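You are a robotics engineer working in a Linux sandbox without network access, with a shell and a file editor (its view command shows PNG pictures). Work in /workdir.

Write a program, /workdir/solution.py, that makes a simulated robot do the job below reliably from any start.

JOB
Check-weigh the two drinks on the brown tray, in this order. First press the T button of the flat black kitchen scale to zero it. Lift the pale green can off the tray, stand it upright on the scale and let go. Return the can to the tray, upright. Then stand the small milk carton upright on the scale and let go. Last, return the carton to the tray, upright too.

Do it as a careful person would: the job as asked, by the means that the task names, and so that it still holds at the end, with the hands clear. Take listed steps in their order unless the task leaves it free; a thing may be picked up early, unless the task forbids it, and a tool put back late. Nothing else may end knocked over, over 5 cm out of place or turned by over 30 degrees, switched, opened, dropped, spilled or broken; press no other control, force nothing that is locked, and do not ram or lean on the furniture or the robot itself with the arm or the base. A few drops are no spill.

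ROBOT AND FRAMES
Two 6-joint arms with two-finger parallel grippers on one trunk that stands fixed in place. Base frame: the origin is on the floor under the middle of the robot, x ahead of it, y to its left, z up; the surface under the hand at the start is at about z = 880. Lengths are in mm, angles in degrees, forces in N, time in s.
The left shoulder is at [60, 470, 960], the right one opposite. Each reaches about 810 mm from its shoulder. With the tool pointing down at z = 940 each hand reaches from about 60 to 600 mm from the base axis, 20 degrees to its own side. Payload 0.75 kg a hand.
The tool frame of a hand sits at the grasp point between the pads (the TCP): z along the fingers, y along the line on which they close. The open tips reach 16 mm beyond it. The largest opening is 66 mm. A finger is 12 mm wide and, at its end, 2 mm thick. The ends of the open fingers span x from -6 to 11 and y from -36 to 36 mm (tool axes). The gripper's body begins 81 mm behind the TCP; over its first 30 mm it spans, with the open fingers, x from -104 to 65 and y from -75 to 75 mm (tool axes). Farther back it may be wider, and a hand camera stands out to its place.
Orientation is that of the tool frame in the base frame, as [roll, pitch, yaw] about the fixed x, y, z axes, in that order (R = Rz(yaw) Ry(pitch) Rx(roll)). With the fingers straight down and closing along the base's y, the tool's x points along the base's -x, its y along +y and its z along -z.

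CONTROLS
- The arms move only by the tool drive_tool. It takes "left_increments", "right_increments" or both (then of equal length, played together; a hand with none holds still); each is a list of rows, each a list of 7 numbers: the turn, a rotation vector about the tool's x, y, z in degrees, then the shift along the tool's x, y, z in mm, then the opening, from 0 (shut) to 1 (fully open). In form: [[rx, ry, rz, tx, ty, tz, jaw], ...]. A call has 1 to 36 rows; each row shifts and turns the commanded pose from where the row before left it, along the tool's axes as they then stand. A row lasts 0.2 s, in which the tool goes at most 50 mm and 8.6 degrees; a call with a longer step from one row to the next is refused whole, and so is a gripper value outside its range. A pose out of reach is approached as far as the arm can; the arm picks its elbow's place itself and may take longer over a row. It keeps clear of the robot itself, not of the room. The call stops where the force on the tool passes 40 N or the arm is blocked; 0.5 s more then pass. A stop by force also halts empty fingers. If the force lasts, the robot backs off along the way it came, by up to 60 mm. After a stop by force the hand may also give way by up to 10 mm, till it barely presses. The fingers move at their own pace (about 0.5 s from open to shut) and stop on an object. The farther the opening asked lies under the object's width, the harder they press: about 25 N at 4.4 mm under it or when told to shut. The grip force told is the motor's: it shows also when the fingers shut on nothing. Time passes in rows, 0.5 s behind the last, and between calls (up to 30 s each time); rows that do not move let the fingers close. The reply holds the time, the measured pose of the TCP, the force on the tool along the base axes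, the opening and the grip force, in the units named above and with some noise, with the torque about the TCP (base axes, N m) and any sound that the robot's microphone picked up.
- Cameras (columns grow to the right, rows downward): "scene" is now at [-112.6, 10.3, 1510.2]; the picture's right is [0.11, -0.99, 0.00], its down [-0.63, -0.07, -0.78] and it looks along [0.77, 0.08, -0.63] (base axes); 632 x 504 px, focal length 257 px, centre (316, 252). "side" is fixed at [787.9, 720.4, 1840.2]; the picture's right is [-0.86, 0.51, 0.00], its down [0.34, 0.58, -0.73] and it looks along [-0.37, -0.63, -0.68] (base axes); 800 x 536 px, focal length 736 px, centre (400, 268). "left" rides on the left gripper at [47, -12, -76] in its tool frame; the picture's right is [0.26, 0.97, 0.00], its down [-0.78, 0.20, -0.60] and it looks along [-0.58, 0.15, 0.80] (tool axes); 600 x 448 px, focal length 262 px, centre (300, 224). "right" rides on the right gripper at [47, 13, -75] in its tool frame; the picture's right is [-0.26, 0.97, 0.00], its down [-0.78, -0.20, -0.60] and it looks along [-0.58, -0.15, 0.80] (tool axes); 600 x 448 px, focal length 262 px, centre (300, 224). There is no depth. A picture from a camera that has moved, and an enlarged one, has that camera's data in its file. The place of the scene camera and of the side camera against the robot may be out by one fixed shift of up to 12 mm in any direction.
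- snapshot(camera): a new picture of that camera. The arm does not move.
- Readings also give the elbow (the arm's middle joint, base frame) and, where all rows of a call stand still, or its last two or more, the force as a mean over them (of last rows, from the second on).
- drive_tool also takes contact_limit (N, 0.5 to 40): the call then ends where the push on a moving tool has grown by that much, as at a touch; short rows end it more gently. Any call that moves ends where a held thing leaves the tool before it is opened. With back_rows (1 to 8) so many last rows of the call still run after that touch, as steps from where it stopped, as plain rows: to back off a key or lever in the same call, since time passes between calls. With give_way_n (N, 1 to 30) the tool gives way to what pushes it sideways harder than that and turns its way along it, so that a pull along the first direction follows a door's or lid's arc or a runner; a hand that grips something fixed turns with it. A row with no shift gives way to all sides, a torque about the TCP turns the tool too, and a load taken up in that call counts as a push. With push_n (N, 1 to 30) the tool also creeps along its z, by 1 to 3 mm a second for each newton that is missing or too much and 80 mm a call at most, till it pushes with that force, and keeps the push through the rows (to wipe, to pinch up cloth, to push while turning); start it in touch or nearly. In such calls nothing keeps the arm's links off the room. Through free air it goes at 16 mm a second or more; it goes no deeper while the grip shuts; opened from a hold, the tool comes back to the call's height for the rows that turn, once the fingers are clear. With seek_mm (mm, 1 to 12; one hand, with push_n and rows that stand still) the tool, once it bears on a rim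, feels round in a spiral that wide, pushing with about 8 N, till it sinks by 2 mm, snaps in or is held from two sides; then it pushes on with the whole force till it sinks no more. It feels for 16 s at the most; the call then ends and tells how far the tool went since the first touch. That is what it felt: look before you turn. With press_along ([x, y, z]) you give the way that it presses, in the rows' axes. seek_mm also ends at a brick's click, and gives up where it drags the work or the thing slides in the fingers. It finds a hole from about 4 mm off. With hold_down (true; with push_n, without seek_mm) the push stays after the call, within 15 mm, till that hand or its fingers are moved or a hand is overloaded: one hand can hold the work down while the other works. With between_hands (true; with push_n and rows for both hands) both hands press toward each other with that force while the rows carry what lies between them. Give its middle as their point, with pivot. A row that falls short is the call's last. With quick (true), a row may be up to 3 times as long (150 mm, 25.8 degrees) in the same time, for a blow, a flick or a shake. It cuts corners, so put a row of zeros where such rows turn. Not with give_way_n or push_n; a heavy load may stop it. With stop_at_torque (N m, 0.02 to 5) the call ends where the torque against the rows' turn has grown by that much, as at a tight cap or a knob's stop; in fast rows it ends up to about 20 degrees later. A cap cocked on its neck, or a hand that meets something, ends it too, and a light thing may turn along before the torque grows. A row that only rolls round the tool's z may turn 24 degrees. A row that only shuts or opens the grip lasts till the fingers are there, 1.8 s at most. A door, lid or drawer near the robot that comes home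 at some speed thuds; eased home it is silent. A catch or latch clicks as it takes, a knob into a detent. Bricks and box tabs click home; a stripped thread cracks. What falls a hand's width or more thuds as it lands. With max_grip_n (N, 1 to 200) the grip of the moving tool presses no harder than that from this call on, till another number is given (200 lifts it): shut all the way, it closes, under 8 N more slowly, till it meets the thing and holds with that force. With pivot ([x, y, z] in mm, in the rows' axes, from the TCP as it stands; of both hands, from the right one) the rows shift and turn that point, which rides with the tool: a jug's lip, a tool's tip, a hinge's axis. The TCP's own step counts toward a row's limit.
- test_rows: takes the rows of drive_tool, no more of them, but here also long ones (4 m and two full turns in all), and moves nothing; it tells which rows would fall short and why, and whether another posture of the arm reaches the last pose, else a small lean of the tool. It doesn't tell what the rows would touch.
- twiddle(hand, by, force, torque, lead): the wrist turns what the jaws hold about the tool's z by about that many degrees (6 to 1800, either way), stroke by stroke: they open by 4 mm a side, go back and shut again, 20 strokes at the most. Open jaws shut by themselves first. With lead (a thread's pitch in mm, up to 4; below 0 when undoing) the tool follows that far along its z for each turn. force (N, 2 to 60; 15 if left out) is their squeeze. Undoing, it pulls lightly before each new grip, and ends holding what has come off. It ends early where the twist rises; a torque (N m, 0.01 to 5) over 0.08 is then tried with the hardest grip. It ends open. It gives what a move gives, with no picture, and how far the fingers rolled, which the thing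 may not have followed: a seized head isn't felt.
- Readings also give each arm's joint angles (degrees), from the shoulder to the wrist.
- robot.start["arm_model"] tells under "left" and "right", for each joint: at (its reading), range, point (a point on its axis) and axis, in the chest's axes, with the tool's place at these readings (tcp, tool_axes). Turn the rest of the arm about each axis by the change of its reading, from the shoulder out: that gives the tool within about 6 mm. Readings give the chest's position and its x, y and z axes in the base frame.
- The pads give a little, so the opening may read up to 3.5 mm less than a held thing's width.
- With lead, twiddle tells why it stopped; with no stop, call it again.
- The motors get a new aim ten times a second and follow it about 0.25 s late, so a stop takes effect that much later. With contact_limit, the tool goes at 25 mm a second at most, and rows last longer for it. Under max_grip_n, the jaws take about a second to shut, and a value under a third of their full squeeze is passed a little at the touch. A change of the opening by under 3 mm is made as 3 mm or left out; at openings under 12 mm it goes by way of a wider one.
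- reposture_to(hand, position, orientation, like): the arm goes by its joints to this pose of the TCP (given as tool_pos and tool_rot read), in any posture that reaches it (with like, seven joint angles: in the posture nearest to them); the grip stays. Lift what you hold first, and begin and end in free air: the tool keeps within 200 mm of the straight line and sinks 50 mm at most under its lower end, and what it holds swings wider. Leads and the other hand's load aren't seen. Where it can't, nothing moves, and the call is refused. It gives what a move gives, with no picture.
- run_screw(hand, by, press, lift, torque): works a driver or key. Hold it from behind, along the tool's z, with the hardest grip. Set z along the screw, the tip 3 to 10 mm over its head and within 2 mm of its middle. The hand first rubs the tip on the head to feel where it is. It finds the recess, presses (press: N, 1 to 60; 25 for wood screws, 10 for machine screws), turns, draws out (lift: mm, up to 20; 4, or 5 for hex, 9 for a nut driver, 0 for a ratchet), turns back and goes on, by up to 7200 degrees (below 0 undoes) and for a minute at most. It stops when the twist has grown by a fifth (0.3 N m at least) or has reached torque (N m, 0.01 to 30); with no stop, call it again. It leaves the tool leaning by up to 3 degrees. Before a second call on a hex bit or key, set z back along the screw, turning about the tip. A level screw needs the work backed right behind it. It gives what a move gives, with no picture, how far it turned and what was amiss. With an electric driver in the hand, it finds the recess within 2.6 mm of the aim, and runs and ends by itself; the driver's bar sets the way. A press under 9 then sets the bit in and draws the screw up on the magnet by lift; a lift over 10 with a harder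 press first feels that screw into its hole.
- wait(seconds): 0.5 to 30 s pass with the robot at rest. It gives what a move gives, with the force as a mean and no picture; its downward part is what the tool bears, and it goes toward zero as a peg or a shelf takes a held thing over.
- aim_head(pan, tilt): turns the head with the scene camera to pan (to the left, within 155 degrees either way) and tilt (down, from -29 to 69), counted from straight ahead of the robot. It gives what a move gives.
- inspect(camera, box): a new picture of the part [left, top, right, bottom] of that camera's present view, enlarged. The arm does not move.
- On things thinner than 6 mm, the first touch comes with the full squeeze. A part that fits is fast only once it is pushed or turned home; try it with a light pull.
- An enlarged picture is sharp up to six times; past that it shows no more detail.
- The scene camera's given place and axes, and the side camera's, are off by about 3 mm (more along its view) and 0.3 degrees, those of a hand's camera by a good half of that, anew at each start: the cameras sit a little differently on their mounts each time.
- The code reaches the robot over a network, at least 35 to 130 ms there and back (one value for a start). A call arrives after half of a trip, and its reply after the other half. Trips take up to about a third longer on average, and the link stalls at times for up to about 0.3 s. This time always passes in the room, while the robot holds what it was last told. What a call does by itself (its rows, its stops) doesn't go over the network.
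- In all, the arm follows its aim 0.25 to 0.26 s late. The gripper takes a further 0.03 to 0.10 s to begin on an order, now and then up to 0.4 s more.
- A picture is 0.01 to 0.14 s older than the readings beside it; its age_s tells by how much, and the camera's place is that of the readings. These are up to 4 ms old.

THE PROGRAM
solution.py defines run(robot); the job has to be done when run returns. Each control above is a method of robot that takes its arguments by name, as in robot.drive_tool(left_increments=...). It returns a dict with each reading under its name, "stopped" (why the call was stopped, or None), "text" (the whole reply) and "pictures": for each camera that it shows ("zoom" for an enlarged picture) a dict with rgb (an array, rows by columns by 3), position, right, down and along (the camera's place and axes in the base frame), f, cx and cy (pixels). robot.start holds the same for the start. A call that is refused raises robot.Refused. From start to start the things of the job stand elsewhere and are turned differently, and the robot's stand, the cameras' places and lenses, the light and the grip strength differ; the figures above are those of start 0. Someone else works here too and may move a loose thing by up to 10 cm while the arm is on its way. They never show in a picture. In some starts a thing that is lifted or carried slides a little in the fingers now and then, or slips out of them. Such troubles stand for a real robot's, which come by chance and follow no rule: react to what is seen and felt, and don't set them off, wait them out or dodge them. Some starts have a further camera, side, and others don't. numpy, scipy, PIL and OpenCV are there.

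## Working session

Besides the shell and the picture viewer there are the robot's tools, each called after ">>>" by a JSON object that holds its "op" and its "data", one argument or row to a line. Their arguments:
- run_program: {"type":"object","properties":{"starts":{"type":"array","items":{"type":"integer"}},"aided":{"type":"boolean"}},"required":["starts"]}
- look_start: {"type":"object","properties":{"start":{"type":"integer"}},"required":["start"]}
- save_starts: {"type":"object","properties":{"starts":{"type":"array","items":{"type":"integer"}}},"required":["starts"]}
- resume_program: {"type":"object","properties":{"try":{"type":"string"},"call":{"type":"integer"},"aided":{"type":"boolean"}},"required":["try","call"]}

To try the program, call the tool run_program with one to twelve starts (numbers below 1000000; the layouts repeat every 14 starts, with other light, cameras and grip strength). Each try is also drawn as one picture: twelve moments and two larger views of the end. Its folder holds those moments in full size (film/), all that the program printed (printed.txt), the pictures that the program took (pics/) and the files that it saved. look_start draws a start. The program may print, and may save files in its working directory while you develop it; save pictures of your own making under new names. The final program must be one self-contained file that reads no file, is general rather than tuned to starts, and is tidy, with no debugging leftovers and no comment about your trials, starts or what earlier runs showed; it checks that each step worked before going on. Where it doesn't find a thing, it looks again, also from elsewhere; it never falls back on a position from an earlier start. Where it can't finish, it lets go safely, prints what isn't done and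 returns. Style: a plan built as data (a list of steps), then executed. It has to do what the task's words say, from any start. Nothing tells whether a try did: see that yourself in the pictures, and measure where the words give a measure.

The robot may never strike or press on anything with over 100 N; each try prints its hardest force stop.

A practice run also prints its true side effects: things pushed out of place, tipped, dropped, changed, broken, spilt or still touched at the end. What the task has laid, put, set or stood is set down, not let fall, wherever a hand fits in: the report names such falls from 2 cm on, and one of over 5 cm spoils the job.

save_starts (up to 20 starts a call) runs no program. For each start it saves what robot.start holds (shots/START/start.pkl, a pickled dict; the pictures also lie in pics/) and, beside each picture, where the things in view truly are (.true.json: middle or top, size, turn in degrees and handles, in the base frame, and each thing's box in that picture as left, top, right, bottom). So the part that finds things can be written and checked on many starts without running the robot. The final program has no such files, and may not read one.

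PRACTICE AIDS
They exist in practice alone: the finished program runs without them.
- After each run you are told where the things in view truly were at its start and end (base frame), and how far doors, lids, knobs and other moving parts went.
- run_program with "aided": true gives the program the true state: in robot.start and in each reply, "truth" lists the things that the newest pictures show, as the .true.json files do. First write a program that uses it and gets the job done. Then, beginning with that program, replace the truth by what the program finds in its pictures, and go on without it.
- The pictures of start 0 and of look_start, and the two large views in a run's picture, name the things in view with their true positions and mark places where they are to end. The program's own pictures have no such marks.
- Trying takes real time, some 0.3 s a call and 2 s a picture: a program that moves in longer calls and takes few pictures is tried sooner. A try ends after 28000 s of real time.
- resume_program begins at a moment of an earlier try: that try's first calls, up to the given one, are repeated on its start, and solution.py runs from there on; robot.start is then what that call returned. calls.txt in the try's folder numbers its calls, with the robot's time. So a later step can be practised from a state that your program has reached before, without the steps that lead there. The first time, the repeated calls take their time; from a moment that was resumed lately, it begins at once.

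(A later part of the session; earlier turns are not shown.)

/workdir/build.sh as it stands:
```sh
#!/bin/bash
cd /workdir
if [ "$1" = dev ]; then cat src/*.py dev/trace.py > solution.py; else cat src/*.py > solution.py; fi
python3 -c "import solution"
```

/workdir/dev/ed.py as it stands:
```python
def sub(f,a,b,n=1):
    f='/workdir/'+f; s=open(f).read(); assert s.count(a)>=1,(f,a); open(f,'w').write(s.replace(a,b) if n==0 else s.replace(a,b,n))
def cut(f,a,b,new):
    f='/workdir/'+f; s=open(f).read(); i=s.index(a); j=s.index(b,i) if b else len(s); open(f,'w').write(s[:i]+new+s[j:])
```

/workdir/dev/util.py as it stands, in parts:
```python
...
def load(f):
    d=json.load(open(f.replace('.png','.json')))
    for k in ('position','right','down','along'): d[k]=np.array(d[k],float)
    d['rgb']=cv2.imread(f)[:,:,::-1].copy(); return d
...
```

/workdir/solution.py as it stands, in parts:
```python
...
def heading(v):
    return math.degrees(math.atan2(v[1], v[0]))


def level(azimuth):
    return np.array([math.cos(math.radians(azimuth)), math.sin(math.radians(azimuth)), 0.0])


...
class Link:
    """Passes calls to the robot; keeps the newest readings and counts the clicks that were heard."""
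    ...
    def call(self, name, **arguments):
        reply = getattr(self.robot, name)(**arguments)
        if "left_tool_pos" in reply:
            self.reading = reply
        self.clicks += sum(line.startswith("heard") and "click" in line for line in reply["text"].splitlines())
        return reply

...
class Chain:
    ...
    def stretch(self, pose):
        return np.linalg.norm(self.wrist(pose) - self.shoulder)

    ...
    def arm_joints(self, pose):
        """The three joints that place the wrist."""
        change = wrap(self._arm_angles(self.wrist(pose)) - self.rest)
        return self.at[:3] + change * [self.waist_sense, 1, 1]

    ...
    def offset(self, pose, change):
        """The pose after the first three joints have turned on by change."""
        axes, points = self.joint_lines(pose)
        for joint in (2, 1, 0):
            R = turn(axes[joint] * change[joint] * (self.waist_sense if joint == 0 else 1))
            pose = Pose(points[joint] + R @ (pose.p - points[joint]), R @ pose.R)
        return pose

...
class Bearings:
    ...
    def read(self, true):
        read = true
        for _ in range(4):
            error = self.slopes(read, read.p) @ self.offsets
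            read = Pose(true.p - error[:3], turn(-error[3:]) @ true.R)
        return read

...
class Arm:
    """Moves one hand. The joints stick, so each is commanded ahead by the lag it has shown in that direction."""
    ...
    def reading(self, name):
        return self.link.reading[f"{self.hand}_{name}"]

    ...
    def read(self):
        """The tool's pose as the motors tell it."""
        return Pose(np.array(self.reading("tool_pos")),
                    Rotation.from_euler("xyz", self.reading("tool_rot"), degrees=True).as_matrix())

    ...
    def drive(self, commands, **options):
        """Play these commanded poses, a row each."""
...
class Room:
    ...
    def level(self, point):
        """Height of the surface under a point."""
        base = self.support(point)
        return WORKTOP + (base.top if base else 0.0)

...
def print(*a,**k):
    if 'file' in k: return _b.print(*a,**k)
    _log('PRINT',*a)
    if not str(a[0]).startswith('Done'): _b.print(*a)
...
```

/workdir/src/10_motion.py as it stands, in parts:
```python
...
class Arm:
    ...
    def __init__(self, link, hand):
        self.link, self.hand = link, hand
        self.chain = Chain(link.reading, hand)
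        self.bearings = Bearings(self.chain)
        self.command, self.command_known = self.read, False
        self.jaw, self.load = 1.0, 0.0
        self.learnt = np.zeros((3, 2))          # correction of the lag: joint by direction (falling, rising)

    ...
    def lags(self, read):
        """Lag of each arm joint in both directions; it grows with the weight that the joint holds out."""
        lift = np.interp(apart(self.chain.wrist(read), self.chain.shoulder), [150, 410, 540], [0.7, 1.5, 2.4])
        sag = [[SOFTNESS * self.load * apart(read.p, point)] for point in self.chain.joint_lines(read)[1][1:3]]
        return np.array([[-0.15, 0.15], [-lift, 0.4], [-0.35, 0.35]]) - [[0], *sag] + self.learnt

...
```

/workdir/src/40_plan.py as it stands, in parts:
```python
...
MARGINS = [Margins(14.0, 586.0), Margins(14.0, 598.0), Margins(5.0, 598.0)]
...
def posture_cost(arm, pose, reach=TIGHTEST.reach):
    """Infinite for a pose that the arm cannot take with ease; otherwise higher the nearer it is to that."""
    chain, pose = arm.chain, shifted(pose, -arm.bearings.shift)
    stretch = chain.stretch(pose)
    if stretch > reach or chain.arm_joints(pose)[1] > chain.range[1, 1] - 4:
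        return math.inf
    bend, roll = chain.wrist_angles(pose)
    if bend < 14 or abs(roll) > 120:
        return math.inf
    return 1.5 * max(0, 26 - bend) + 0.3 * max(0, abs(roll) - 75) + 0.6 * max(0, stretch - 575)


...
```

>>> {"op": "run_program", "data": {
  "starts": [254,226,240,246]
}}

```text
start 254: the program ran to its end; ended at 669 s after 501 calls; force stops 8, the hardest at 40 N; side effects: none; picture: runs/031_start254/film.png
truly, at the start (base frame, mm): kitchen scale tare button middle [543.0, -273.0, 899.0], slid to -0.0 (shut 0.0, open 2.0); empty soda can middle [480.0, 120.0, 945.0], turned -90.0 degrees; kitchen scale middle [477.0, -195.0, 889.0], turned 8.0 degrees; mess tray middle [480.0, 170.0, 890.0], turned 0.0 degrees; chocolate milk carton middle [480.0, 250.0, 933.0], turned -90.0 degrees; orange middle [354.0, -685.0, 918.0], turned -39.0 degrees; orange middle [356.0, -782.0, 920.0], turned -171.0 degrees; orange middle [366.0, -610.0, 921.0], turned -101.0 degrees; orange middle [451.0, -708.0, 919.0], turned 135.0 degrees; orange crate middle [440.0, -770.0, 935.0], turned -94.0 degrees; orange middle [335.0, -854.0, 919.0], turned 124.0 degrees; orange middle [453.0, -780.0, 920.0], turned 53.0 degrees; orange middle [440.0, -628.0, 919.0], turned -52.0 degrees; orange middle [440.0, -865.0, 920.0], turned -141.0 degrees; orange middle [340.0, -941.0, 921.0], turned -107.0 degrees; orange middle [542.0, -617.0, 921.0], turned 125.0 degrees
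truly, at the end (base frame, mm): kitchen scale tare button middle [543.0, -273.0, 899.0], slid to -0.0 (shut 0.0, open 2.0); empty soda can middle [424.0, 102.0, 945.0], turned -160.0 degrees; kitchen scale middle [477.0, -195.0, 889.0], turned 8.0 degrees; mess tray middle [480.0, 170.0, 890.0], turned 0.0 degrees; chocolate milk carton middle [421.0, 236.0, 933.0], turned -85.0 degrees; orange middle [366.0, -610.0, 921.0], turned -101.0 degrees; orange middle [440.0, -628.0, 919.0], turned -52.0 degrees; orange middle [354.0, -685.0, 918.0], turned -39.0 degrees
truly, parts that move: kitchen scale tare button slides from 0 (shut) to 2 (open) mm: -0 at the start, -0 to 2 on the way, -0 at the end; third island back left drawer slides from 0 (shut) to 260 (open) mm: 0 at the start, 0 to 0 on the way, 0 at the end; bread bin lid turns from 0 (shut) to 78 (open) degrees: -0 at the start, -0 to -0 on the way, -0 at the end

start 226: the program ran to its end; ended at 555 s after 403 calls; force stops 0; side effects: none; picture: runs/031_start226/film.png
truly, at the start (base frame, mm): kitchen scale tare button middle [543.0, -273.0, 899.0], slid to -0.0 (shut 0.0, open 2.0); empty soda can middle [480.0, 120.0, 945.0], turned -90.0 degrees; kitchen scale middle [477.0, -195.0, 889.0], turned 8.0 degrees; mess tray middle [480.0, 170.0, 890.0], turned 0.0 degrees; chocolate milk carton middle [480.0, 250.0, 933.0], turned -90.0 degrees; orange middle [354.0, -685.0, 918.0], turned -39.0 degrees; orange middle [356.0, -782.0, 920.0], turned -171.0 degrees; orange middle [366.0, -610.0, 921.0], turned -101.0 degrees; orange middle [451.0, -708.0, 919.0], turned 135.0 degrees; orange crate middle [440.0, -770.0, 935.0], turned -94.0 degrees; orange middle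 [335.0, -854.0, 919.0], turned 124.0 degrees; orange middle [453.0, -780.0, 920.0], turned 53.0 degrees; orange middle [440.0, -628.0, 919.0], turned -52.0 degrees; orange middle [440.0, -865.0, 920.0], turned -141.0 degrees; orange middle [340.0, -941.0, 921.0], turned -107.0 degrees; orange middle [542.0, -617.0, 921.0], turned 125.0 degrees
truly, at the end (base frame, mm): kitchen scale tare button middle [543.0, -273.0, 899.0], slid to -0.0 (shut 0.0, open 2.0); empty soda can middle [427.0, 103.0, 945.0], turned -159.0 degrees; kitchen scale middle [477.0, -195.0, 889.0], turned 8.0 degrees; mess tray middle [480.0, 170.0, 890.0], turned 0.0 degrees; chocolate milk carton middle [420.0, 236.0, 933.0], turned -84.0 degrees; orange middle [366.0, -610.0, 921.0], turned -101.0 degrees; orange middle [440.0, -628.0, 919.0], turned -52.0 degrees; orange middle [354.0, -685.0, 918.0], turned -39.0 degrees
truly, parts that move: kitchen scale tare button slides from 0 (shut) to 2 (open) mm: -0 at the start, -0 to 2 on the way, -0 at the end; bread bin lid turns from 0 (shut) to 78 (open) degrees: -0 at the start, -0 to -0 on the way, -0 at the end; third island back left drawer slides from 0 (shut) to 260 (open) mm: 0 at the start, 0 to 0 on the way, 0 at the end

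start 240: the program ran to its end; ended at 605 s after 417 calls; force stops 0; side effects: none; picture: runs/031_start240/film.png
truly, at the start (base frame, mm): kitchen scale tare button middle [543.0, -273.0, 899.0], slid to -0.0 (shut 0.0, open 2.0); empty soda can middle [480.0, 120.0, 945.0], turned -90.0 degrees; kitchen scale middle [477.0, -195.0, 889.0], turned 8.0 degrees; mess tray middle [480.0, 170.0, 890.0], turned 0.0 degrees; chocolate milk carton middle [480.0, 250.0, 933.0], turned -90.0 degrees; orange middle [354.0, -685.0, 918.0], turned -39.0 degrees; orange middle [356.0, -782.0, 920.0], turned -171.0 degrees; orange middle [366.0, -610.0, 921.0], turned -101.0 degrees; orange middle [451.0, -708.0, 919.0], turned 135.0 degrees; orange crate middle [440.0, -770.0, 935.0], turned -94.0 degrees; orange middle [335.0, -854.0, 919.0], turned 124.0 degrees; orange middle [453.0, -780.0, 920.0], turned 53.0 degrees; orange middle [440.0, -628.0, 919.0], turned -52.0 degrees; orange middle [440.0, -865.0, 920.0], turned -141.0 degrees; orange middle [340.0, -941.0, 921.0], turned -107.0 degrees; orange middle [542.0, -617.0, 921.0], turned 125.0 degrees
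truly, at the end (base frame, mm): kitchen scale tare button middle [543.0, -273.0, 899.0], slid to -0.0 (shut 0.0, open 2.0); empty soda can middle [423.0, 106.0, 945.0], turned -149.0 degrees; kitchen scale middle [477.0, -195.0, 889.0], turned 8.0 degrees; mess tray middle [480.0, 170.0, 890.0], turned 0.0 degrees; chocolate milk carton middle [392.0, 229.0, 933.0], turned -88.0 degrees; orange middle [366.0, -610.0, 921.0], turned -101.0 degrees; orange middle [354.0, -685.0, 918.0], turned -39.0 degrees; orange middle [440.0, -628.0, 919.0], turned -52.0 degrees
truly, parts that move: kitchen scale tare button slides from 0 (shut) to 2 (open) mm: -0 at the start, -0 to 2 on the way, -0 at the end; bread bin lid turns from 0 (shut) to 78 (open) degrees: -0 at the start, -0 to -0 on the way, -0 at the end; third island back left drawer slides from 0 (shut) to 260 (open) mm: 0 at the start, 0 to 0 on the way, 0 at the end

start 246: the program ran to its end; ended at 491 s after 335 calls; force stops 0; side effects: none; picture: runs/031_start246/film.png
truly, at the start (base frame, mm): kitchen scale tare button middle [338.0, -125.0, 899.0], slid to -0.0 (shut 0.0, open 2.0); empty soda can middle [480.0, 120.0, 945.0], turned -90.0 degrees; kitchen scale middle [440.0, -114.0, 889.0], turned -117.0 degrees; mess tray middle [480.0, 170.0, 890.0], turned 0.0 degrees; chocolate milk carton middle [480.0, 250.0, 933.0], turned -90.0 degrees
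truly, at the end (base frame, mm): kitchen scale tare button middle [338.0, -125.0, 899.0], slid to -0.0 (shut 0.0, open 2.0); empty soda can middle [479.0, 106.0, 945.0], turned -92.0 degrees; kitchen scale middle [440.0, -114.0, 889.0], turned -117.0 degrees; mess tray middle [480.0, 170.0, 890.0], turned 0.0 degrees; chocolate milk carton middle [451.0, 240.0, 933.0], turned -97.0 degrees; orange middle [366.0, -610.0, 921.0], turned -101.0 degrees; orange middle [440.0, -628.0, 919.0], turned -52.0 degrees; orange middle [354.0, -685.0, 918.0], turned -39.0 degrees
truly, parts that move: kitchen scale tare button slides from 0 (shut) to 2 (open) mm: -0 at the start, -0 to 2 on the way, -0 at the end; bread bin lid turns from 0 (shut) to 78 (open) degrees: -0 at the start, -0 to -0 on the way, -0 at the end
```

```bash
cd /workdir; n=$(grep -n "take carton left az -4" runs/031_start254/trace.txt | head -1 | cut -d: -f1); sed -n "$((n-22)),$((n+70))p" runs/031_start254/trace.txt | cut -c1-200; for s in 226 240 246; do echo == $s; grep -E "follow . J0.5 out 5[4-9]" runs/031_start$s/trace.txt | grep -E "dq \[[^]]* -[0-9.]+ +[0-9.]+ ?\]" | cut -c1-170; done
```

```text
  421 #304      follow l J0.5 out 550 dq [-0.2  4.4 -8. ] err q [0.02, 0.17, -0.31] cmd [-0.34, -1.09, -0.33] err [ 0.3  0.8 -1.8] learnt [-0.91, -0.93]
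  421 #305    inhand carton same fit 0.62 low 911 lean 1 held 911  w 56.8 13.2 f [-10.  21.   0.] xy [ 443. -163.] firm
  423 #306      follow l J0.5 out 568 dq [-0.3  4.9 -9.3] err q [-0.09, -0.06, 0.35] cmd [-0.35, -1.24, -0.08] err [ 0.9  2.1 -2.7] learnt [-0.91, -0.88]
  423 #307    inhand carton same fit 0.63 low 910 lean 0 held 910  w 56.8 12.8 f [-12.  27.  -1.] xy [ 453. -178.] firm
  423 #309     low can 0.18 0.59 [448.  266.1 884. ]
  423 #309   glance False tray [487. 166.] 0 0.61/1.00 | scale [ 483. -200.] 8 0.73/1.00 | carton [488. 248.] 1 0.62/1.00  | can [432.  99.] 0 0.18/0.59 
  423 #309 set down [ 452.3 -180.3  898. ] az -47 tcp z 955.2 width 56.8 [ 63.  51.   0.  47. -35.  25.  41.]
  426 #310      follow l J0.5 out 568 dq [0.1 0.3 0.3] err q [0.43, 0.05, -0.42] cmd [0.3, -1.19, -0.02] err [-3.3 -1.   0.3] learnt [-0.91, -0.92]
  427 #311     sink z 964.2 f 3.5
  429 #312     sink z 958.8 f 2.6
  430 #313     sink z 957.6 f 3.5
  432 #314     sink z 954.8 f 3.5
  433 #315     sink z 954.8 f 4.6
  435 #316     sink z 954.4 f 5.2
  436 #317     sink z 954.2 f 5.8
  438 #318      follow l J0.5 out 569 dq [ 0. -0. -0.] err q [-0.11, 0.02, -0.73] cmd [-0.16, -2.63, -0.02] err [ 0.2 -0.1  2.1] learnt [-0.91, -0.92]
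  439 #319   jaws left 1.0 200 -> 66.0 0.1 
  443 #320      follow l J1.0 out 569 dq [  0.   -1.6 -11.2] err q [0.02, 0.79, -0.75] cmd [-0.16, -1.91, 0.43] err [ 0.4 -0.5 -6.3] learnt [-0.91, -1.4]
  447 #321      follow l J1.0 out 507 dq [  1.5 -19.5  16.4] err q [0.13, 0.3, 0.02] cmd [-0.16, -2.04, 0.67] err [-1.2  0.  -4.8] learnt [-1.14, -1.4]
  454 #326     low carton 0.30 1.00 [486.3 109.9 884. ]
  454 #326 survey tray [486. 166.] 0 0.61/1.00 | scale [ 483. -200.] 8 0.73/1.00 | carton [ 445. -186.] 133 0.60/1.00  | can [432.  99.] 0 0.65/1.00 
  454 #326 PRINT Done: stand the carton on the scale and let go.
  454 #326 take carton left az -47 62
  461 #328   sight left carton 0.60 0.73 vs exp [ 3.6  0.7 -0.5] yaw 132.7 
  464 #329      follow l J1.0 out 543 dq [-1.6  9.1  0.4] err q [-0.14, 0.14, -0.12] cmd [-0.31, -1.96, 0.39] err [ 2.4  2.6 -2.8] learnt [-0.66, -1.38]
  464 #330   sight left carton 0.61 0.54 vs exp [-1.2  0.5 -0.3] yaw 132.3 ('off', array([ 0.2,  0.3, -0. ,  1.6, -0.1, -0.3,  2.4, -6.4,  2.2]))
  467 #331      follow l J1.0 out 570 dq [ -0.8   9.4 -13.9] err q [0.1, 0.27, -0.47] cmd [-0.26, -2.02, 0.44] err [-0.3  0.6 -2.1] learnt [-0.66, -1.59]
  467 #332   sight left carton 0.64 0.55 vs exp [ 0.1  0.8 -0.4] yaw 132.0 
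  467 #332   trim [-59.8  -0.5 -31.9] [-0.7  0.6 -0.3] [ 63.  51.   0.  37. -24.  34.  29.]
  471 #333      follow l J1.0 out 569 dq [-0.2  1.3 10.8] err q [-0.21, -0.04, -0.87] cmd [-0.3, -2.13, 0.62] err [3.6 2.1 4.1] learnt [-0.66, -1.56]
  473 #334   jaws left 0.5 14 -> 56.8 11.4 at [-0.8  4.1 -4.1] [-0.7  0.2 -0.2]
  473 #335    inhand carton grasp fit 0.53 low 898 lean -0 held 898  w 56.8 11.4 f [  6. -14.   1.] xy [ 448. -184.] firm
  476 #336      follow l J0.5 out 570 dq [ 0.  -0.7 -1.5] err q [-0.0, 0.6, -0.13] cmd [-0.21, -3.78, 0.52] err [-0.8  1.  -9.6] learnt [-1.14, -1.56]
  478 #337      follow l J0.5 out 571 dq [ 0.  -0.4 -1.2] err q [-0.03, 0.37, -0.1] cmd [-0.21, -4.25, 0.63] err [-0.9  0.7 -6.5] learnt [-1.44, -1.56]
  479 #338      follow l J0.5 out 572 dq [ 0.  -0.3 -0.9] err q [0.01, 0.13, 0.08] cmd [-0.21, -4.55, 0.71] err [-0.1  1.7 -4.1] learnt [-1.55, -1.56]
  481 #339      follow l J0.5 out 571 dq [ 0.6 -0.   1.4] err q [0.01, -0.07, -1.31] cmd [-0.06, -3.27, 0.31] err [ 0.2 -0.3  7.1] learnt [-1.55, -1.56]
  481 #340    inhand carton same fit 0.61 low 920 lean -1 held 920  w 56.8 12.4 f [  5. -12.  -2.] xy [ 445. -186.] firm
  481 #342     low can 0.24 0.25 [495.8  66.5 884. ]
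  481 #342   glance False tray [487. 166.] 0 0.61/1.00 | scale [ 484. -200.] 8 0.73/1.00 | carton [ 445. -186.] 133 0.60/1.00  | can [432.  99.] 0 0.24/0.25 
  485 #343    !! drive_tool stopped in row 15 (left hand): the force on the tool passed its limit at 40 N (the readings are from after the stop); the commanded pose is now the measured one
  485 #344    inhand carton same fit 0.62 low 916 lean -0 held 915  w 56.8 12.5 f [-10.  24.  -4.] xy [ 443. -180.] firm
  485 #344   new route 30 [429.1 232.2 884. ] tilt 62 upright 62
  485 #345    inhand carton same fit 0.62 low 916 lean -0 held 915  w 56.8 12.5 f [-10.  24.  -4.] xy [ 443. -180.] firm
  485 #347     low can 0.24 0.27 [495.8  62.1 884. ]
  485 #347   glance False tray [487. 166.] 0 0.61/1.00 | scale [ 484. -200.] 8 0.73/1.00 | carton [ 445. -186.] 133 0.60/1.00  | can [432.  99.] 0 0.24/0.27 
  488 #348    !! drive_tool stopped in row 4 (left hand): the force on the tool passed its limit at 40 N (the readings are from after the stop); the commanded pose is now the measured one
  488 #349    inhand carton same fit 0.63 low 917 lean -0 held 916  w 56.8 12.2 f [-4. 10. -2.] xy [ 445. -180.] firm
  488 #349   new route 30 [429.2 232.2 884. ] tilt 62 upright 62
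  488 #350    inhand carton same fit 0.62 low 917 lean -0 held 916  w 56.8 12.2 f [-4. 10. -2.] xy [ 445. -180.] firm
  488 #352     low can 0.17 0.61 [448.1 265.9 884. ]
  488 #352   glance False tray [487. 167.] 0 0.61/1.00 | scale [ 484. -200.] 8 0.73/1.00 | carton [ 445. -186.] 133 0.60/1.00  | can [432.  99.] 0 0.17/0.61 
  490 #353    !! drive_tool stopped in row 4 (left hand): the force on the tool passed its limit at 40 N (the readings are from after the stop); the commanded pose is now the measured one
  490 #354    inhand carton same fit 0.62 low 916 lean 0 held 915  w 56.8 12.0 f [-6. 14. -2.] xy [ 444. -178.] firm
  490 #354   new route 30 [429.2 232.4 884. ] tilt 62 upright 62
  490 #355    inhand carton same fit 0.61 low 916 lean 0 held 915  w 56.8 12.0 f [-6. 14. -2.] xy [ 444. -178.] firm
  490 #357     low can 0.26 0.28 [495.8  66.2 884. ]
  490 #357   glance False tray [488. 167.] 0 0.61/1.00 | scale [ 483. -200.] 8 0.73/1.00 | carton [ 445. -186.] 133 0.60/1.00  | can [432.  99.] 0 0.26/0.28 
  493 #358    !! drive_tool stopped in row 3 (left hand): the force on the tool passed its limit at 40 N (the readings are from after the stop); the commanded pose is now the measured one
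  493 #359    inhand carton same fit 0.64 low 913 lean 0 held 912  w 56.8 11.6 f [-2.  7. -1.] xy [ 445. -177.] firm
  493 #359   new route 30 [429.2 232.3 884. ] tilt 62 upright 62
  493 #360    inhand carton same fit 0.64 low 913 lean 0 held 912  w 56.8 11.6 f [-2.  7. -1.] xy [ 445. -177.] firm
  493 #362     low can 0.20 0.33 [495.5  65.9 884. ]
  493 #362   glance False tray [487. 166.] 0 0.61/1.00 | scale [ 483. -200.] 8 0.73/1.00 | carton [ 445. -186.] 133 0.60/1.00  | can [432.  99.] 0 0.20/0.33 
  495 #363    !! drive_tool stopped in row 3 (left hand): the force on the tool passed its limit at 40 N (the readings are from after the stop); the commanded pose is now the measured one
  495 #364    inhand carton same fit 0.64 low 905 lean 1 held 904  w 56.8 11.9 f [-3.  7. -2.] xy [ 445. -174.] firm
  495 #364   new route 30 [429.1 232.1 884. ] tilt 62 upright 62
  497 #365    !! drive_tool stopped in row 4 (left hand): the force on the tool passed its limit at 40 N (the readings are from after the stop); the commanded pose is now the measured one
  497 #366    inhand carton same fit 0.64 low 900 lean 2 held 899  w 56.8 12.2 f [-1.  7. -1.] xy [ 444. -171.] firm
  498 #367   jaws left 1.0 200 -> 66.0 0.0 
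  501 #369      follow l J1.0 out 566 dq [0.2 0.2 0.7] err q [-0.04, -1.07, 1.46] cmd [-0.21, -2.55, 1.17] err [-1.7  2.2  3.1] learnt [-1.55, -1.08]
  504 #370   jaws left 0.5 14 -> 56.8 12.3 at
  504 #371    inhand carton REGRIP fit 0.64 low 897 lean -1 held 897  w 56.8 12.3 f [ 3. -8.  1.] xy [ 446. -173.] firm
  504 #371   new route 30 [414.1 232.1 884. ] tilt 58 upright 58
  506 #372    !! drive_tool stopped in row 3 (left hand): the force on the tool passed its limit at 40 N (the readings are from after the stop); the commanded pose is now the measured one
  506 #373    inhand carton same fit 0.65 low 900 lean -1 held 900  w 56.8 12.0 f [-0.  2. -0.] xy [ 447. -171.] firm
  512 #376      follow l J1.0 out 565 dq [ 0.2  1.7 -1.8] err q [-0.1, -1.58, 0.66] cmd [-0.2, -2.31, 0.93] err [-0.4  1.4 14.7] learnt [-1.55, -0.6]
  514 #377   jaws left 0.5 14 -> 56.8 12.1 at
  514 #378    inhand carton REGRIP fit 0.67 low 898 lean -1 held 898  w 56.8 12.1 f [ 11. -23.   0.] xy [ 447. -172.] POOR
  514 #378   new route 3 [ 450.  -164.7  898. ] tilt 60 upright 60
  517 #379      follow l J0.5 out 561 dq [ 0.  -0.7 -1.7] err q [0.02, -2.7, 2.03] cmd [-0.16, -4.64, 0.65] err [-3.1  3.4 19.8] learnt [-1.07, -0.6]
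  519 #380      follow l J0.5 out 564 dq [ 0.   3.3 -3.7] err q [-0.07, -2.04, 1.83] cmd [-0.16, -0.9, 0.17] err [-1.5  3.2 13.3] learnt [-1.07, -0.12]
  519 #381    inhand carton same fit 0.65 low 926 lean -1 held 926  w 56.8 11.8 f [-11.  28.  -4.] xy [ 446. -171.] POOR
  519 #383     low can 0.20 0.46 [473.1 266.4 884. ]
  519 #383   glance False tray [486. 166.] -0 0.61/1.00 | scale [ 483. -200.] 8 0.73/1.00 | carton [ 445. -186.] 133 0.60/1.00  | can [432.  99.] 0 0.20/0.46 
  521 #384    !! drive_tool stopped in row 4 (left hand): the force on the tool passed its limit at 40 N (the readings are from after the stop); the commanded pose is now the measured one
  521 #385    inhand carton same fit 0.66 low 934 lean -2 held 934  w 56.8 12.4 f [-1.  5.  0.] xy [ 449. -170.] POOR
  521 #385   new route 3 [ 450.  -164.5  898. ] tilt 60 upright 60
  521 #386    inhand carton same fit 0.64 low 934 lean -2 held 934  w 56.8 12.4 f [-1.  5.  0.] xy [ 449. -170.] POOR
  521 #388   glance False tray [486. 166.] -0 0.61/1.00 | scale [ 483. -200.] 8 0.73/1.00 | carton [ 445. -186.] 133 0.60/1.00  | can [432.  99.] 0 0.20/0.46 
  524 #389      follow l J0.5 out 556 dq [-1.   0.2  2.6] err q [-0.11, -0.21, -0.33] cmd [-0.36, -0.42, -0.17] err [1.4 0.2 5. ] learnt [-1.07, 0.04]
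  524 #390    inhand carton same fit 0.67 low 918 lean -0 held 918  w 56.8 12.3 f [  3. -11.   1.] xy [ 452. -165.] POOR
  524 #392     low can 0.53 0.11 [333.7  76.9 884. ]
  524 #392   glance False tray [486. 166.] -0 0.61/1.00 | scale [ 483. -200.] 8 0.73/1.00 | carton [ 445. -186.] 133 0.60/1.00  | can [432.  99.] 0 0.53/0.11 
== 226
== 240
  308 #200      follow r J0.5 out 554 dq [ 1.6 -1.7  3.3] err q [0.21, 0.4, 0.3] cmd [0.36, -1.97, 0.18] err [-2.2  0.9 -7.5] learnt [-1.06, -1.12]
  315 #203      follow r J0.5 out 550 dq [ 1.3 -1.4  3.5] err q [-0.16, 0.07, -0.04] cmd [0.2, -2.08, -0.06] err [ 0.7 -1.  -1.3] learnt [-1.02, -1.12]
  320 #205      follow r J0.5 out 546 dq [ 1.7 -1.1  2.5] err q [0.05, -0.28, 0.38] cmd [0.33, -2.11, -0.04] err [-1.  -0.9  0.2] learnt [-0.79, -1.12]
  324 #207      follow r J0.5 out 542 dq [ 1.5 -0.5  2.1] err q [0.06, -0.18, -0.26] cmd [0.29, -2.0, -0.34] err [-0.   0.4  3.8] learnt [-0.65, -1.12]
  463 #315      follow l J0.5 out 560 dq [-0. -0.  0.] err q [0.03, 0.05, -0.68] cmd [0.02, -2.22, -0.87] err [ 0.7 -0.6  3.3] learnt [-0.67, -0.37]
  521 #345      follow l J0.5 out 544 dq [ 0.5 -4.9  9.3] err q [0.03, 0.09, -0.46] cmd [0.15, -4.11, -0.18] err [ 0.6 -0.2  1.5] learnt [-1.1, -1.11]
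== 246
```

```bash
cd /workdir; sed -n 336,344p runs/031_start254/calls.txt | cut -c1-160; cat > dev/exp2.py <<'E'

def run(robot):
    import pickle
    s0=pickle.load(open('/workdir/shots/254/start.pkl','rb')) if False else None
    link=Link(robot)
    r=link.call('wait',seconds=0.5)
    print([k for k in robot.start if k not in r])
    st=dict(r); st['arm_model']=robot.start['arm_model']; link.reading=st
    h=Arm(link,'left'); ch=h.chain; h.jaw=0.5; base=h.read; q0=ch.arm_joints(base)
    print('stretch',ch.stretch(base),q0)
    def go(d):
        try: h.drive([ch.offset(base,[0,*d])]*3)
        except Setback as e: print('STOP',e); raise
        f=np.array(h.reading('mean force')); u=level(heading(h.read.p-ch.shoulder))
        print('cmd',np.round(d,2),'q',np.round(ch.arm_joints(h.read)-q0,2)[1:],'rad %.1f z %.1f'%(f@u,f[2]))
    try:
        go([0,0])
        for s in (0.4,0.8,1.2): go([s,0])
        for e in np.arange(1,11)*0.3: go([1.2,e])
        for s in np.arange(1,12)*0.4: go([1.2-s,3.0])
        for e in np.arange(1,8)*0.3: go([-3.2,3+e])
    except Setback: pass
E
cat src/*.py dev/exp2.py > solution.py
```

```text
336 476.0 s drive_tool
337 477.6 s drive_tool
338 479.2 s drive_tool
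339 480.8 s drive_tool
340 480.8 s snapshot
341 480.9 s inspect
342 481.2 s inspect
343 485.1 s drive_tool
344 485.1 s snapshot
```

>>> {"op": "resume_program", "data": {
  "try": "031_start254",
  "call": 339
}}

```text
start 254: the program ran to its end; ended at 519 s after 33 calls; force stops 0; side effects: chocolate milk is still touched; picture: runs/032_start254/film.png
truly, at the start (base frame, mm): kitchen scale tare button middle [543.0, -273.0, 899.0], slid to -0.0 (shut 0.0, open 2.0); empty soda can middle [480.0, 120.0, 945.0], turned -90.0 degrees; kitchen scale middle [477.0, -195.0, 889.0], turned 8.0 degrees; mess tray middle [480.0, 170.0, 890.0], turned 0.0 degrees; chocolate milk carton middle [480.0, 250.0, 933.0], turned -90.0 degrees; orange middle [354.0, -685.0, 918.0], turned -39.0 degrees; orange middle [356.0, -782.0, 920.0], turned -171.0 degrees; orange middle [366.0, -610.0, 921.0], turned -101.0 degrees; orange middle [451.0, -708.0, 919.0], turned 135.0 degrees; orange crate middle [440.0, -770.0, 935.0], turned -94.0 degrees; orange middle [335.0, -854.0, 919.0], turned 124.0 degrees; orange middle [453.0, -780.0, 920.0], turned 53.0 degrees; orange middle [440.0, -628.0, 919.0], turned -52.0 degrees; orange middle [440.0, -865.0, 920.0], turned -141.0 degrees; orange middle [340.0, -941.0, 921.0], turned -107.0 degrees; orange middle [542.0, -617.0, 921.0], turned 125.0 degrees
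truly, at the end (base frame, mm): kitchen scale tare button middle [543.0, -273.0, 899.0], slid to -0.0 (shut 0.0, open 2.0); empty soda can middle [424.0, 102.0, 945.0], turned -160.0 degrees; kitchen scale middle [477.0, -195.0, 889.0], turned 8.0 degrees; mess tray middle [480.0, 170.0, 890.0], turned 0.0 degrees; chocolate milk carton middle [431.0, -170.0, 953.0], turned -137.0 degrees; orange middle [366.0, -610.0, 921.0], turned -101.0 degrees; bread bin middle [769.0, -350.0, 972.0], turned 90.0 degrees; orange middle [440.0, -628.0, 919.0], turned -52.0 degrees; orange middle [354.0, -685.0, 918.0], turned -39.0 degrees
truly, parts that move: kitchen scale tare button slides from 0 (shut) to 2 (open) mm: -0 at the start, -0 to 2 on the way, -0 at the end; third island back left drawer slides from 0 (shut) to 260 (open) mm: 0 at the start, 0 to 0 on the way, 0 at the end; bread bin lid turns from 0 (shut) to 78 (open) degrees: -0 at the start, -0 to -0 on the way, -0 at the end
["left joints allow a turn about the tool's z of", 'arm_model']
stretch 582.2640311627218 [63.51303787 52.10053969 43.31132082]
cmd [0 0] q [-0.02  0.03] rad 11.0 z -2.4
cmd [0.4 0. ] q [-0.02 -0.08] rad -11.5 z -2.9
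cmd [0.8 0. ] q [-0.03 -0.12] rad -17.4 z -2.3
cmd [1.2 0. ] q [ 0.01 -0.1 ] rad 4.2 z 2.5
cmd [1.2 0.3] q [0.1  0.12] rad -1.3 z 0.7
cmd [1.2 0.6] q [0.04 1.12] rad 10.8 z 2.4
cmd [1.2 0.9] q [0.08 1.1 ] rad 0.8 z 0.5
cmd [1.2 1.2] q [0.06 1.18] rad -9.0 z -1.0
cmd [1.2 1.5] q [0.16 1.91] rad 11.7 z 1.6
cmd [1.2 1.8] q [0.22 1.84] rad -3.7 z 0.2
cmd [1.2 2.1] q [0.18 1.99] rad 1.1 z 0.3
cmd [1.2 2.4] q [0.21 2.61] rad 12.2 z 1.4
cmd [1.2 2.7] q [0.2 2.6] rad 15.7 z 1.0
cmd [1.2 3. ] q [-0.19  3.49] rad 19.6 z 2.0
cmd [0.8 3. ] q [-0.2   3.44] rad 21.1 z 0.8
cmd [0.4 3. ] q [-0.24  3.52] rad 23.4 z -0.8
cmd [-0.  3.] q [-0.38  3.65] rad 17.1 z -2.5
cmd [-0.4  3. ] q [-0.34  3.5 ] rad 17.6 z -3.5
cmd [-0.8  3. ] q [-0.37  3.57] rad 15.2 z -5.0
cmd [-1.2  3. ] q [-0.43  3.61] rad 21.1 z -6.0
cmd [-1.6  3. ] q [-0.53  3.61] rad 2.8 z -9.9
cmd [-2.  3.] q [-0.91  3.93] rad 32.3 z -6.7
cmd [-2.4  3. ] q [-1.01  3.41] rad -0.7 z -11.0
cmd [-2.8  3. ] q [-1.11  3.25] rad 4.2 z -10.8
cmd [-3.2  3. ] q [-1.51  3.23] rad 8.4 z -10.1
cmd [-3.2  3.3] q [-1.68  3.22] rad 35.7 z -5.0
cmd [-3.2  3.6] q [-1.65  3.49] rad 32.6 z -5.7
cmd [-3.2  3.9] q [-1.74  3.63] rad 27.4 z -6.2
cmd [-3.2  4.2] q [-1.83  4.47] rad 34.9 z -5.5
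cmd [-3.2  4.5] q [-1.86  4.56] rad 33.6 z -5.7
cmd [-3.2  4.8] q [-2.    4.88] rad 28.7 z -6.1
cmd [-3.2  5.1] q [-2.02  5.27] rad 27.9 z -5.8
```

```bash
cd /workdir; cp src_bak4/10_motion.py src/10_motion.py; sed -n 36,144p src/20_shapes.py
```

```text
def box_corners(half_x, half_y, low, high):
    return np.array(list(itertools.product((-half_x, half_x), (-half_y, half_y), (low, high))), float)


class Can:
    name = "can"
    radius, height, weight = 33.0, 122.0, 0.15
    symmetry = 0
    pinch_depth = -24.0     # it is as wide as the open fingertips, so it is taken deep in the jaws, which are wider
    pinch_heights = [48, 68], [88, 96]          # by the hand's tilt; its top has to stay in view of the hand's camera
    mark = np.array([0.0, 0.0, 110.0])          # the point that a hand's camera fixes best
    hull = np.concatenate([arc([0, 0, z], r, pitch=12).points for r, z in ((26, 0), (33, 12), (33, 105), (27.6, 122))])

    @classmethod
    def distance(cls, points):
        beside = np.linalg.norm(points[..., :2], axis=-1) - cls.radius
        return np.hypot(np.maximum(beside, 0), np.maximum(points[..., 2] - cls.height, 0))

    @staticmethod
    def edges(eye):
        facing, away = heading(eye), math.hypot(eye[0], eye[1])
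        half = math.degrees(math.acos(min(1.0, 33 / max(away, 1.0))))
        parts = [arc([0, 0, 121.3], 27.3, facing, 180 if eye[2] > 122 else half, 1.0)]
        if half > 20:
            parts += [arc([0, 0, 113], 29.1, facing, half, 2.0), arc([0, 0, 104.4], 33, facing, half - 5, 0.7),
                      arc([0, 0, 16.2], 33, facing, half - 5, 0.7)]
            for side in (level(facing - half), level(facing + half)):
                parts.append(line(33 * side + 14 * UP, 33 * side + 103 * UP))
        return joined(parts)


class Carton:
    """At no turn its fin runs along y."""
    name = "carton"
    radius, height, weight = 40.0, 98.0, 2.4
    symmetry = 180
    pinch_depth = 14.0
    pinch_heights = [62, 68], [44, 51]          # by the hand's tilt; the hand's camera has to clear the tray's rim
    mark = np.array([0.0, 0.0, 70.0])
    half, eaves, ridge = 28.2, 66.3, 89.4
    hull = np.concatenate([box_corners(half, half, 0, eaves), box_corners(1, half, ridge, height)])

    @classmethod
    def distance(cls, points):
        beyond = np.abs(points) - [cls.half, cls.half, cls.height]
        over_roof = (np.abs(points) - [cls.half, 0, cls.eaves]) @ unit(np.array([cls.height - cls.eaves, 0, cls.half]))
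        return np.maximum(np.linalg.norm(np.maximum(beyond, 0), axis=-1), over_roof)

    @classmethod
    def edges(cls, eye):
        a, e, r, h = cls.half, cls.eaves, cls.ridge, cls.height
        wall = {s: s * eye[0] > a + 3 for s in (1, -1)}
        gable = {s: s * eye[1] > a + 3 for s in (1, -1)}
        roof = {s: (s * eye[0] - a) * (r - e) + (eye[2] - e) * a > 0 for s in (1, -1)}
        parts = [line([0, -a, h - 0.3], [0, a, h - 0.3])]
        for s in (1, -1):
            parts.append(line([0, s * a, r], [0, s * a, h]))
            if wall[s]:
                parts.append(line([s * a, -a, 0], [s * a, a, 0], 0.6))
            if wall[s] or roof[s]:
                parts.append(line([s * a, -a, e], [s * a, a, e]))
            if roof[s] and s * eye[0] > 20:
                parts.append(line([s, -a, r], [s, a, r], 0.5))
            if gable[s]:
                parts += [line([-a, s * a, 0], [a, s * a, 0], 0.6), line([-a, s * a, e], [a, s * a, e], 0.6)]
            for t in (1, -1):
                if wall[s] or gable[t]:
                    parts.append(line([s * a, t * a, 0], [s * a, t * a, e], 0.4 if wall[s] and gable[t] else 1.0))
                if gable[t] or roof[s] and (s * eye[0] > -10 or t * eye[1] > 0):
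                    parts.append(line([s * a, t * a, e], [s, t * a, r]))
        return joined(parts)


class Scale:
    """Its display lies at the -y end, with the T button beside it."""
    name = "scale"
    half_x, half_y, height = 85.0, 110.0, 18.0
    symmetry = 360
    button, display = np.array([55.0, -86.0, 21.0]), np.array([0.0, -86.5, 18.3])
    top, mark = height, button / 2 + [0, 0, 9]
    hull = box_corners(half_x - 6, half_y - 6, 10, height)

    @classmethod
    def edges(cls, eye):
        rim = rounded_outline(cls.half_x, cls.half_y, 20, eye, 12.0, cls.height - 0.5, 6)
        corners = [cls.display + [x * 30.5, y * 12.2, 0] for x, y in ((1, 1), (-1, 1), (-1, -1), (1, -1))]
        display = [line(a, b, pitch=4) for a, b in zip(corners, corners[1:] + corners[:1])]
        return joined([rim, *display, arc(cls.button, 9, weight=0.5)])


class Tray:
    name = "tray"
    half_x, half_y, height, top = 175.0, 125.0, 20.0, 4.0
    symmetry = 180
    hull = box_corners(half_x - 8, half_y - 8, top, height)

    @classmethod
    def edges(cls, eye):
        return rounded_outline(cls.half_x + 0.5, cls.half_y + 0.5, 25, eye, 17.0, cls.height - 0.5, 8)


def finger_outline(side, width):
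    """Root, tip, tip and root corner of one finger as its hand's camera sees it, in the tool frame."""
    corners = np.array([[19.9, 24.4, -40.0], [8.3, 0.0, 17.0], [-2.6, 0.7, 19.0], [-23.9, 6.5, -40.0]])
    return (corners + [0, width / 2, 0]) * [1, side, 1]
```

View /workdir/runs/031_start254/film.png

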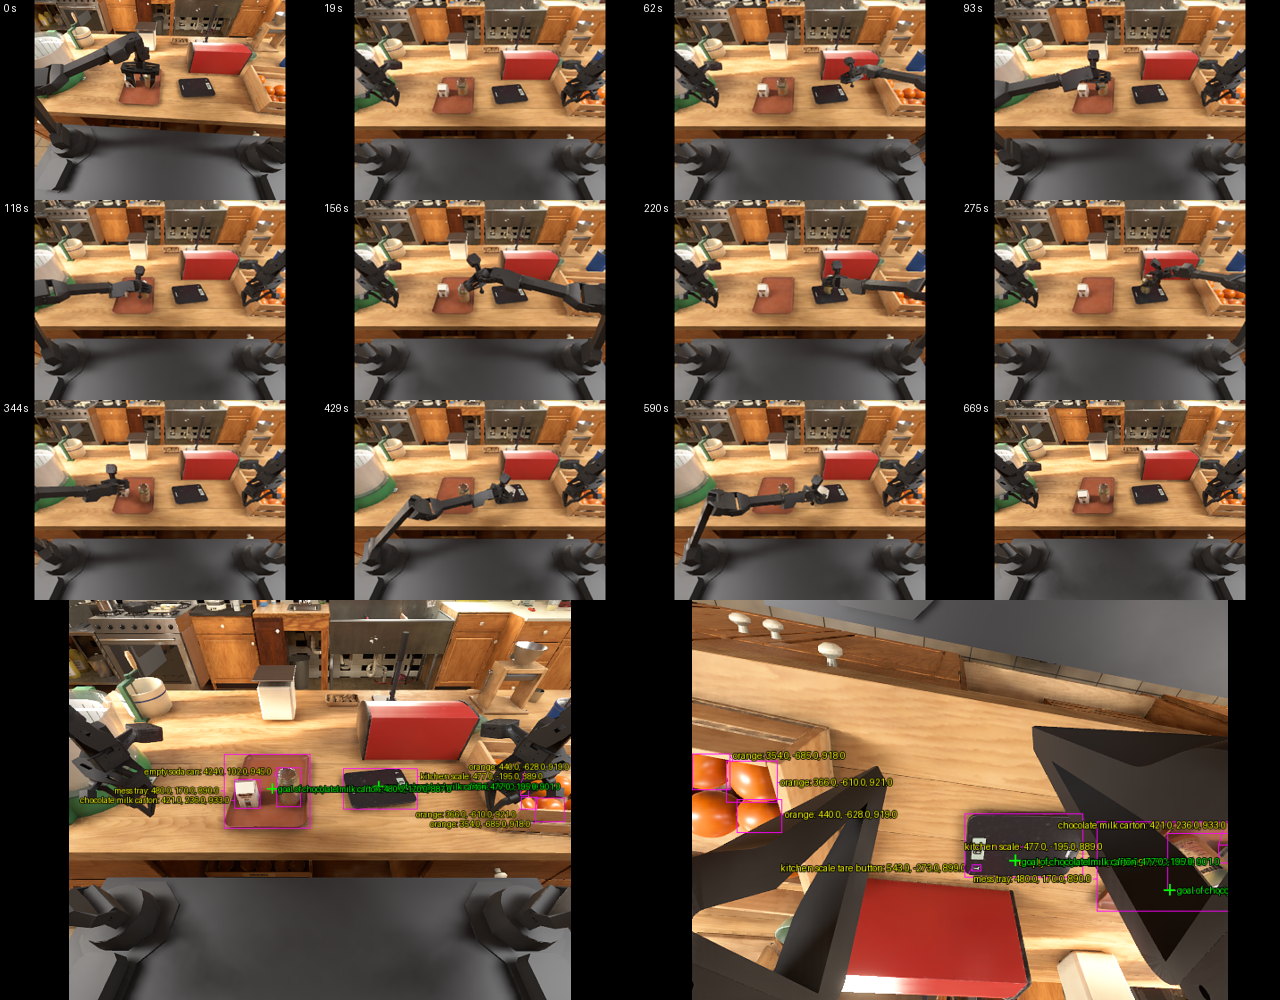

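```bash
cd /workdir; python3 - <<'E'
import sys; sys.path.insert(0,'dev')
from ed import *
sub('src/10_motion.py','''                self.command, self.command_known = self.read, False
                raise''','''                self.command = self.chain.offset(self.read, self.lags(self.read).mean(1))
                self.command_known = False
                raise''')
sub('src/40_plan.py','''    return 1.5 * max(0, 26 - bend) + 0.3 * max(0, abs(roll) - 75) + 0.6 * max(0, stretch - 575)
''','''    straight = 0.6 * max(0, stretch - 575) + 3 * max(0, stretch - MARGINS[0].reach)
    return straight + 1.5 * max(0, 26 - bend) + 0.3 * max(0, abs(roll) - 75)
''')
E
./build.sh dev; grep -n "posture_cost" src/*.py
```

```text
src/40_plan.py:48:def posture_cost(arm, pose, reach=TIGHTEST.reach):
src/40_plan.py:115:        cost = posture_cost(self.arms[hand], pose, self.margins.reach)
src/60_job.py:46:            if posture_cost(self, pose) < 10:
src/60_job.py:277:                for pose in [pose for pose in views if posture_cost(hand, pose) < 10][:1]:
src/60_job.py:303:            return (max(posture_cost(hand, pose) for pose in poses) + crowding(room) + shunning(grip, self.failed)
```

```bash
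cd /workdir; grep -l '!! drive_tool stopped' runs/*/trace.txt; grep -n -B3 -A5 '!! drive_tool stopped' runs/026_start226/trace.txt | cut -c1-190 | head -40
```

```text
runs/015_start100/trace.txt
runs/015_start104/trace.txt
runs/015_start109/trace.txt
runs/018_start104/trace.txt
runs/021_start2/trace.txt
runs/026_start226/trace.txt
runs/030_start254/trace.txt
runs/031_start254/trace.txt
26-   87 #55     sink z 941.4 f 21.8
27-   88 #56     sink z 941.2 f 23.2
28-   90 #57     sink z 940.9 f 24.5
29:   91 #58    !! drive_tool stopped in row 3 (right hand): the force on the tool passed its limit at 40 N (the readings are from after the stop); the commanded pose is now the measured one
30-   91 #58 PRINT Trying again: the right arm was stopped: stopped in row 3 (right hand): the force on the tool passed its limit at 40 N (the readings are from after the stop); the commande
31-   98 #61      follow r J1.0 out 499 dq [  0.1  -5.3 -12.1] err q [0.23, -1.12, -0.76] cmd [0.04, -1.03, -0.22] err [-1.9  1.8 15.6] learnt [0.18, -0.04]
32-  103 #65 survey tray [483. 173.] 0 0.61/1.00 | scale [ 531. -176.] 7 0.70/1.00 | carton [484. 255.] 1 0.61/1.00  | can [484. 124.] 0 0.67/1.00 
33-  108 #67   sight right scale 0.74 0.54 vs exp [-2.5 -0.9 -2.3] yaw 8.5 
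34-  111 #68      follow r J0.0 out 514 dq [1.2 3.7 8.6] err q [-0.08, 0.25, 0.37] cmd [-0.04, -1.15, -0.24] err [-1.1 -1.5 -4.9] learnt [0.0, -0.68]
--
78-  204 #124   sight right scale 0.73 0.63 vs exp [-2.4  0.9 -2.5] yaw 8.4 
79-  207 #125      follow r J0.0 out 506 dq [3.9 5.6 5.9] err q [-0.4, -0.82, 0.26] cmd [0.09, -1.12, -0.45] err [-2.1 -5.1  5.4] learnt [-0.08, 0.09]
80-  207 #126   sight right scale 0.72 0.35 vs exp [0.2 0.3 0.2] yaw 8.3 
81:  209 #127    !! drive_tool stopped in row 5 (right hand): the force on the tool passed its limit at 40 N (the readings are from after the stop); the commanded pose is now the measured on
82-  209 #127 PRINT Trying again: the right arm was stopped: stopped in row 5 (right hand): the force on the tool passed its limit at 40 N (the readings are from after the stop); the command
83-  216 #130      follow r J1.0 out 498 dq [ -0.2  -3.8 -12. ] err q [-0.04, -1.3, -0.19] cmd [0.25, -0.85, -0.55] err [-0.8 -0.2 14.3] learnt [0.4, 0.09]
84-  220 #134 survey tray [483. 173.] 0 0.61/1.00 | scale [ 531. -176.] 7 0.70/1.00 | carton [484. 255.] 1 0.61/1.00  | can [484. 124.] 0 0.66/1.00 
85-  225 #136   sight right scale 0.75 0.53 vs exp [-1.  -2.8 -1.5] yaw 8.3 
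86-  228 #137      follow r J0.0 out 482 dq [-2.5  7.7  2.4] err q [-0.15, 0.48, 0.1] cmd [-0.06, -1.04, -0.04] err [-1.5 -2.4 -6.3] learnt [0.0, -0.87]
--
339-  586 #402    inhand carton same fit 0.65 low 917 lean -0 held 917  w 56.8 11.9 f [-9. 18.  1.] xy [ 493. -144.] firm
340-  586 #404     low can 0.59 0.13 [336.9  79.6 884. ]
341-  586 #404   glance False tray [486. 172.] -0 0.61/1.00 | scale [ 531. -176.] 8 0.70/1.00 | carton [ 494. -145.] 138 0.58/1.00  | can [458. 109.] -0 0.59/0.13 
342:  588 #405    !! drive_tool stopped in row 4 (left hand): the force on the tool passed its limit at 40 N (the readings are from after the stop); the commanded pose is now the measured on
343-  588 #406    inhand carton same fit 0.66 low 917 lean 1 held 917  w 56.8 11.8 f [-14.  26.  -4.] xy [ 491. -141.] firm
344-  588 #406   new route 29 [427.9 238.4 884. ] tilt 61 upright 61
345-  588 #407    inhand carton same fit 0.65 low 917 lean 1 held 917  w 56.8 11.8 f [-14.  26.  -4.] xy [ 491. -141.] firm
346-  588 #409     low can 0.56 0.14 [336.8  79.7 884. ]
347-  588 #409   glance False tray [486. 172.] -0 0.61/1.00 | scale [ 531. -176.] 8 0.70/1.00 | carton [ 494. -145.] 138 0.58/1.00  | can [458. 109.] -0 0.56/0.14 
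348:  591 #410    !! drive_tool stopped in row 4 (left hand): the force on the tool passed its limit at 40 N (the readings are from after the stop); the commanded pose is now the measured on
349-  591 #411    inhand carton same fit 0.66 low 913 lean 1 held 913  w 56.8 12.3 f [-8. 18. -4.] xy [ 491. -138.] firm
350-  591 #411   new route 28 [427.9 238.5 884. ] tilt 61 upright 61
351-  591 #412    inhand carton same fit 0.67 low 913 lean 1 held 913  w 56.8 12.3 f [-8. 18. -4.] xy [ 491. -138.] firm
352-  591 #414     low can 0.57 0.13 [337.1  79.6 884. ]
353-  591 #414   glance False tray [486. 172.] -0 0.61/1.00 | scale [ 531. -176.] 8 0.70/1.00 | carton [ 494. -145.] 138 0.58/1.00  | can [458. 109.] -0 0.57/0.13 
354:  593 #415    !! drive_tool stopped in row 3 (left hand): the force on the tool passed its limit at 40 N (the readings are from after the stop); the commanded pose is now the measured on
355-  593 #416    inhand carton same fit 0.65 low 904 lean 2 held 904  w 56.8 12.4 f [-12.  23.  -4.] xy [ 489. -135.] firm
356-  593 #416   new route 26 [427.9 238.4 884. ] tilt 61 upright 61
357:  595 #417    !! drive_tool stopped in row 4 (left hand): the force on the tool passed its limit at 40 N (the readings are from after the stop); the commanded pose is now the measured on
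358-  595 #418    inhand carton same fit 0.65 low 905 lean 2 held 905  w 56.8 12.3 f [ 2. -5.  2.] xy [ 489. -135.] firm
```

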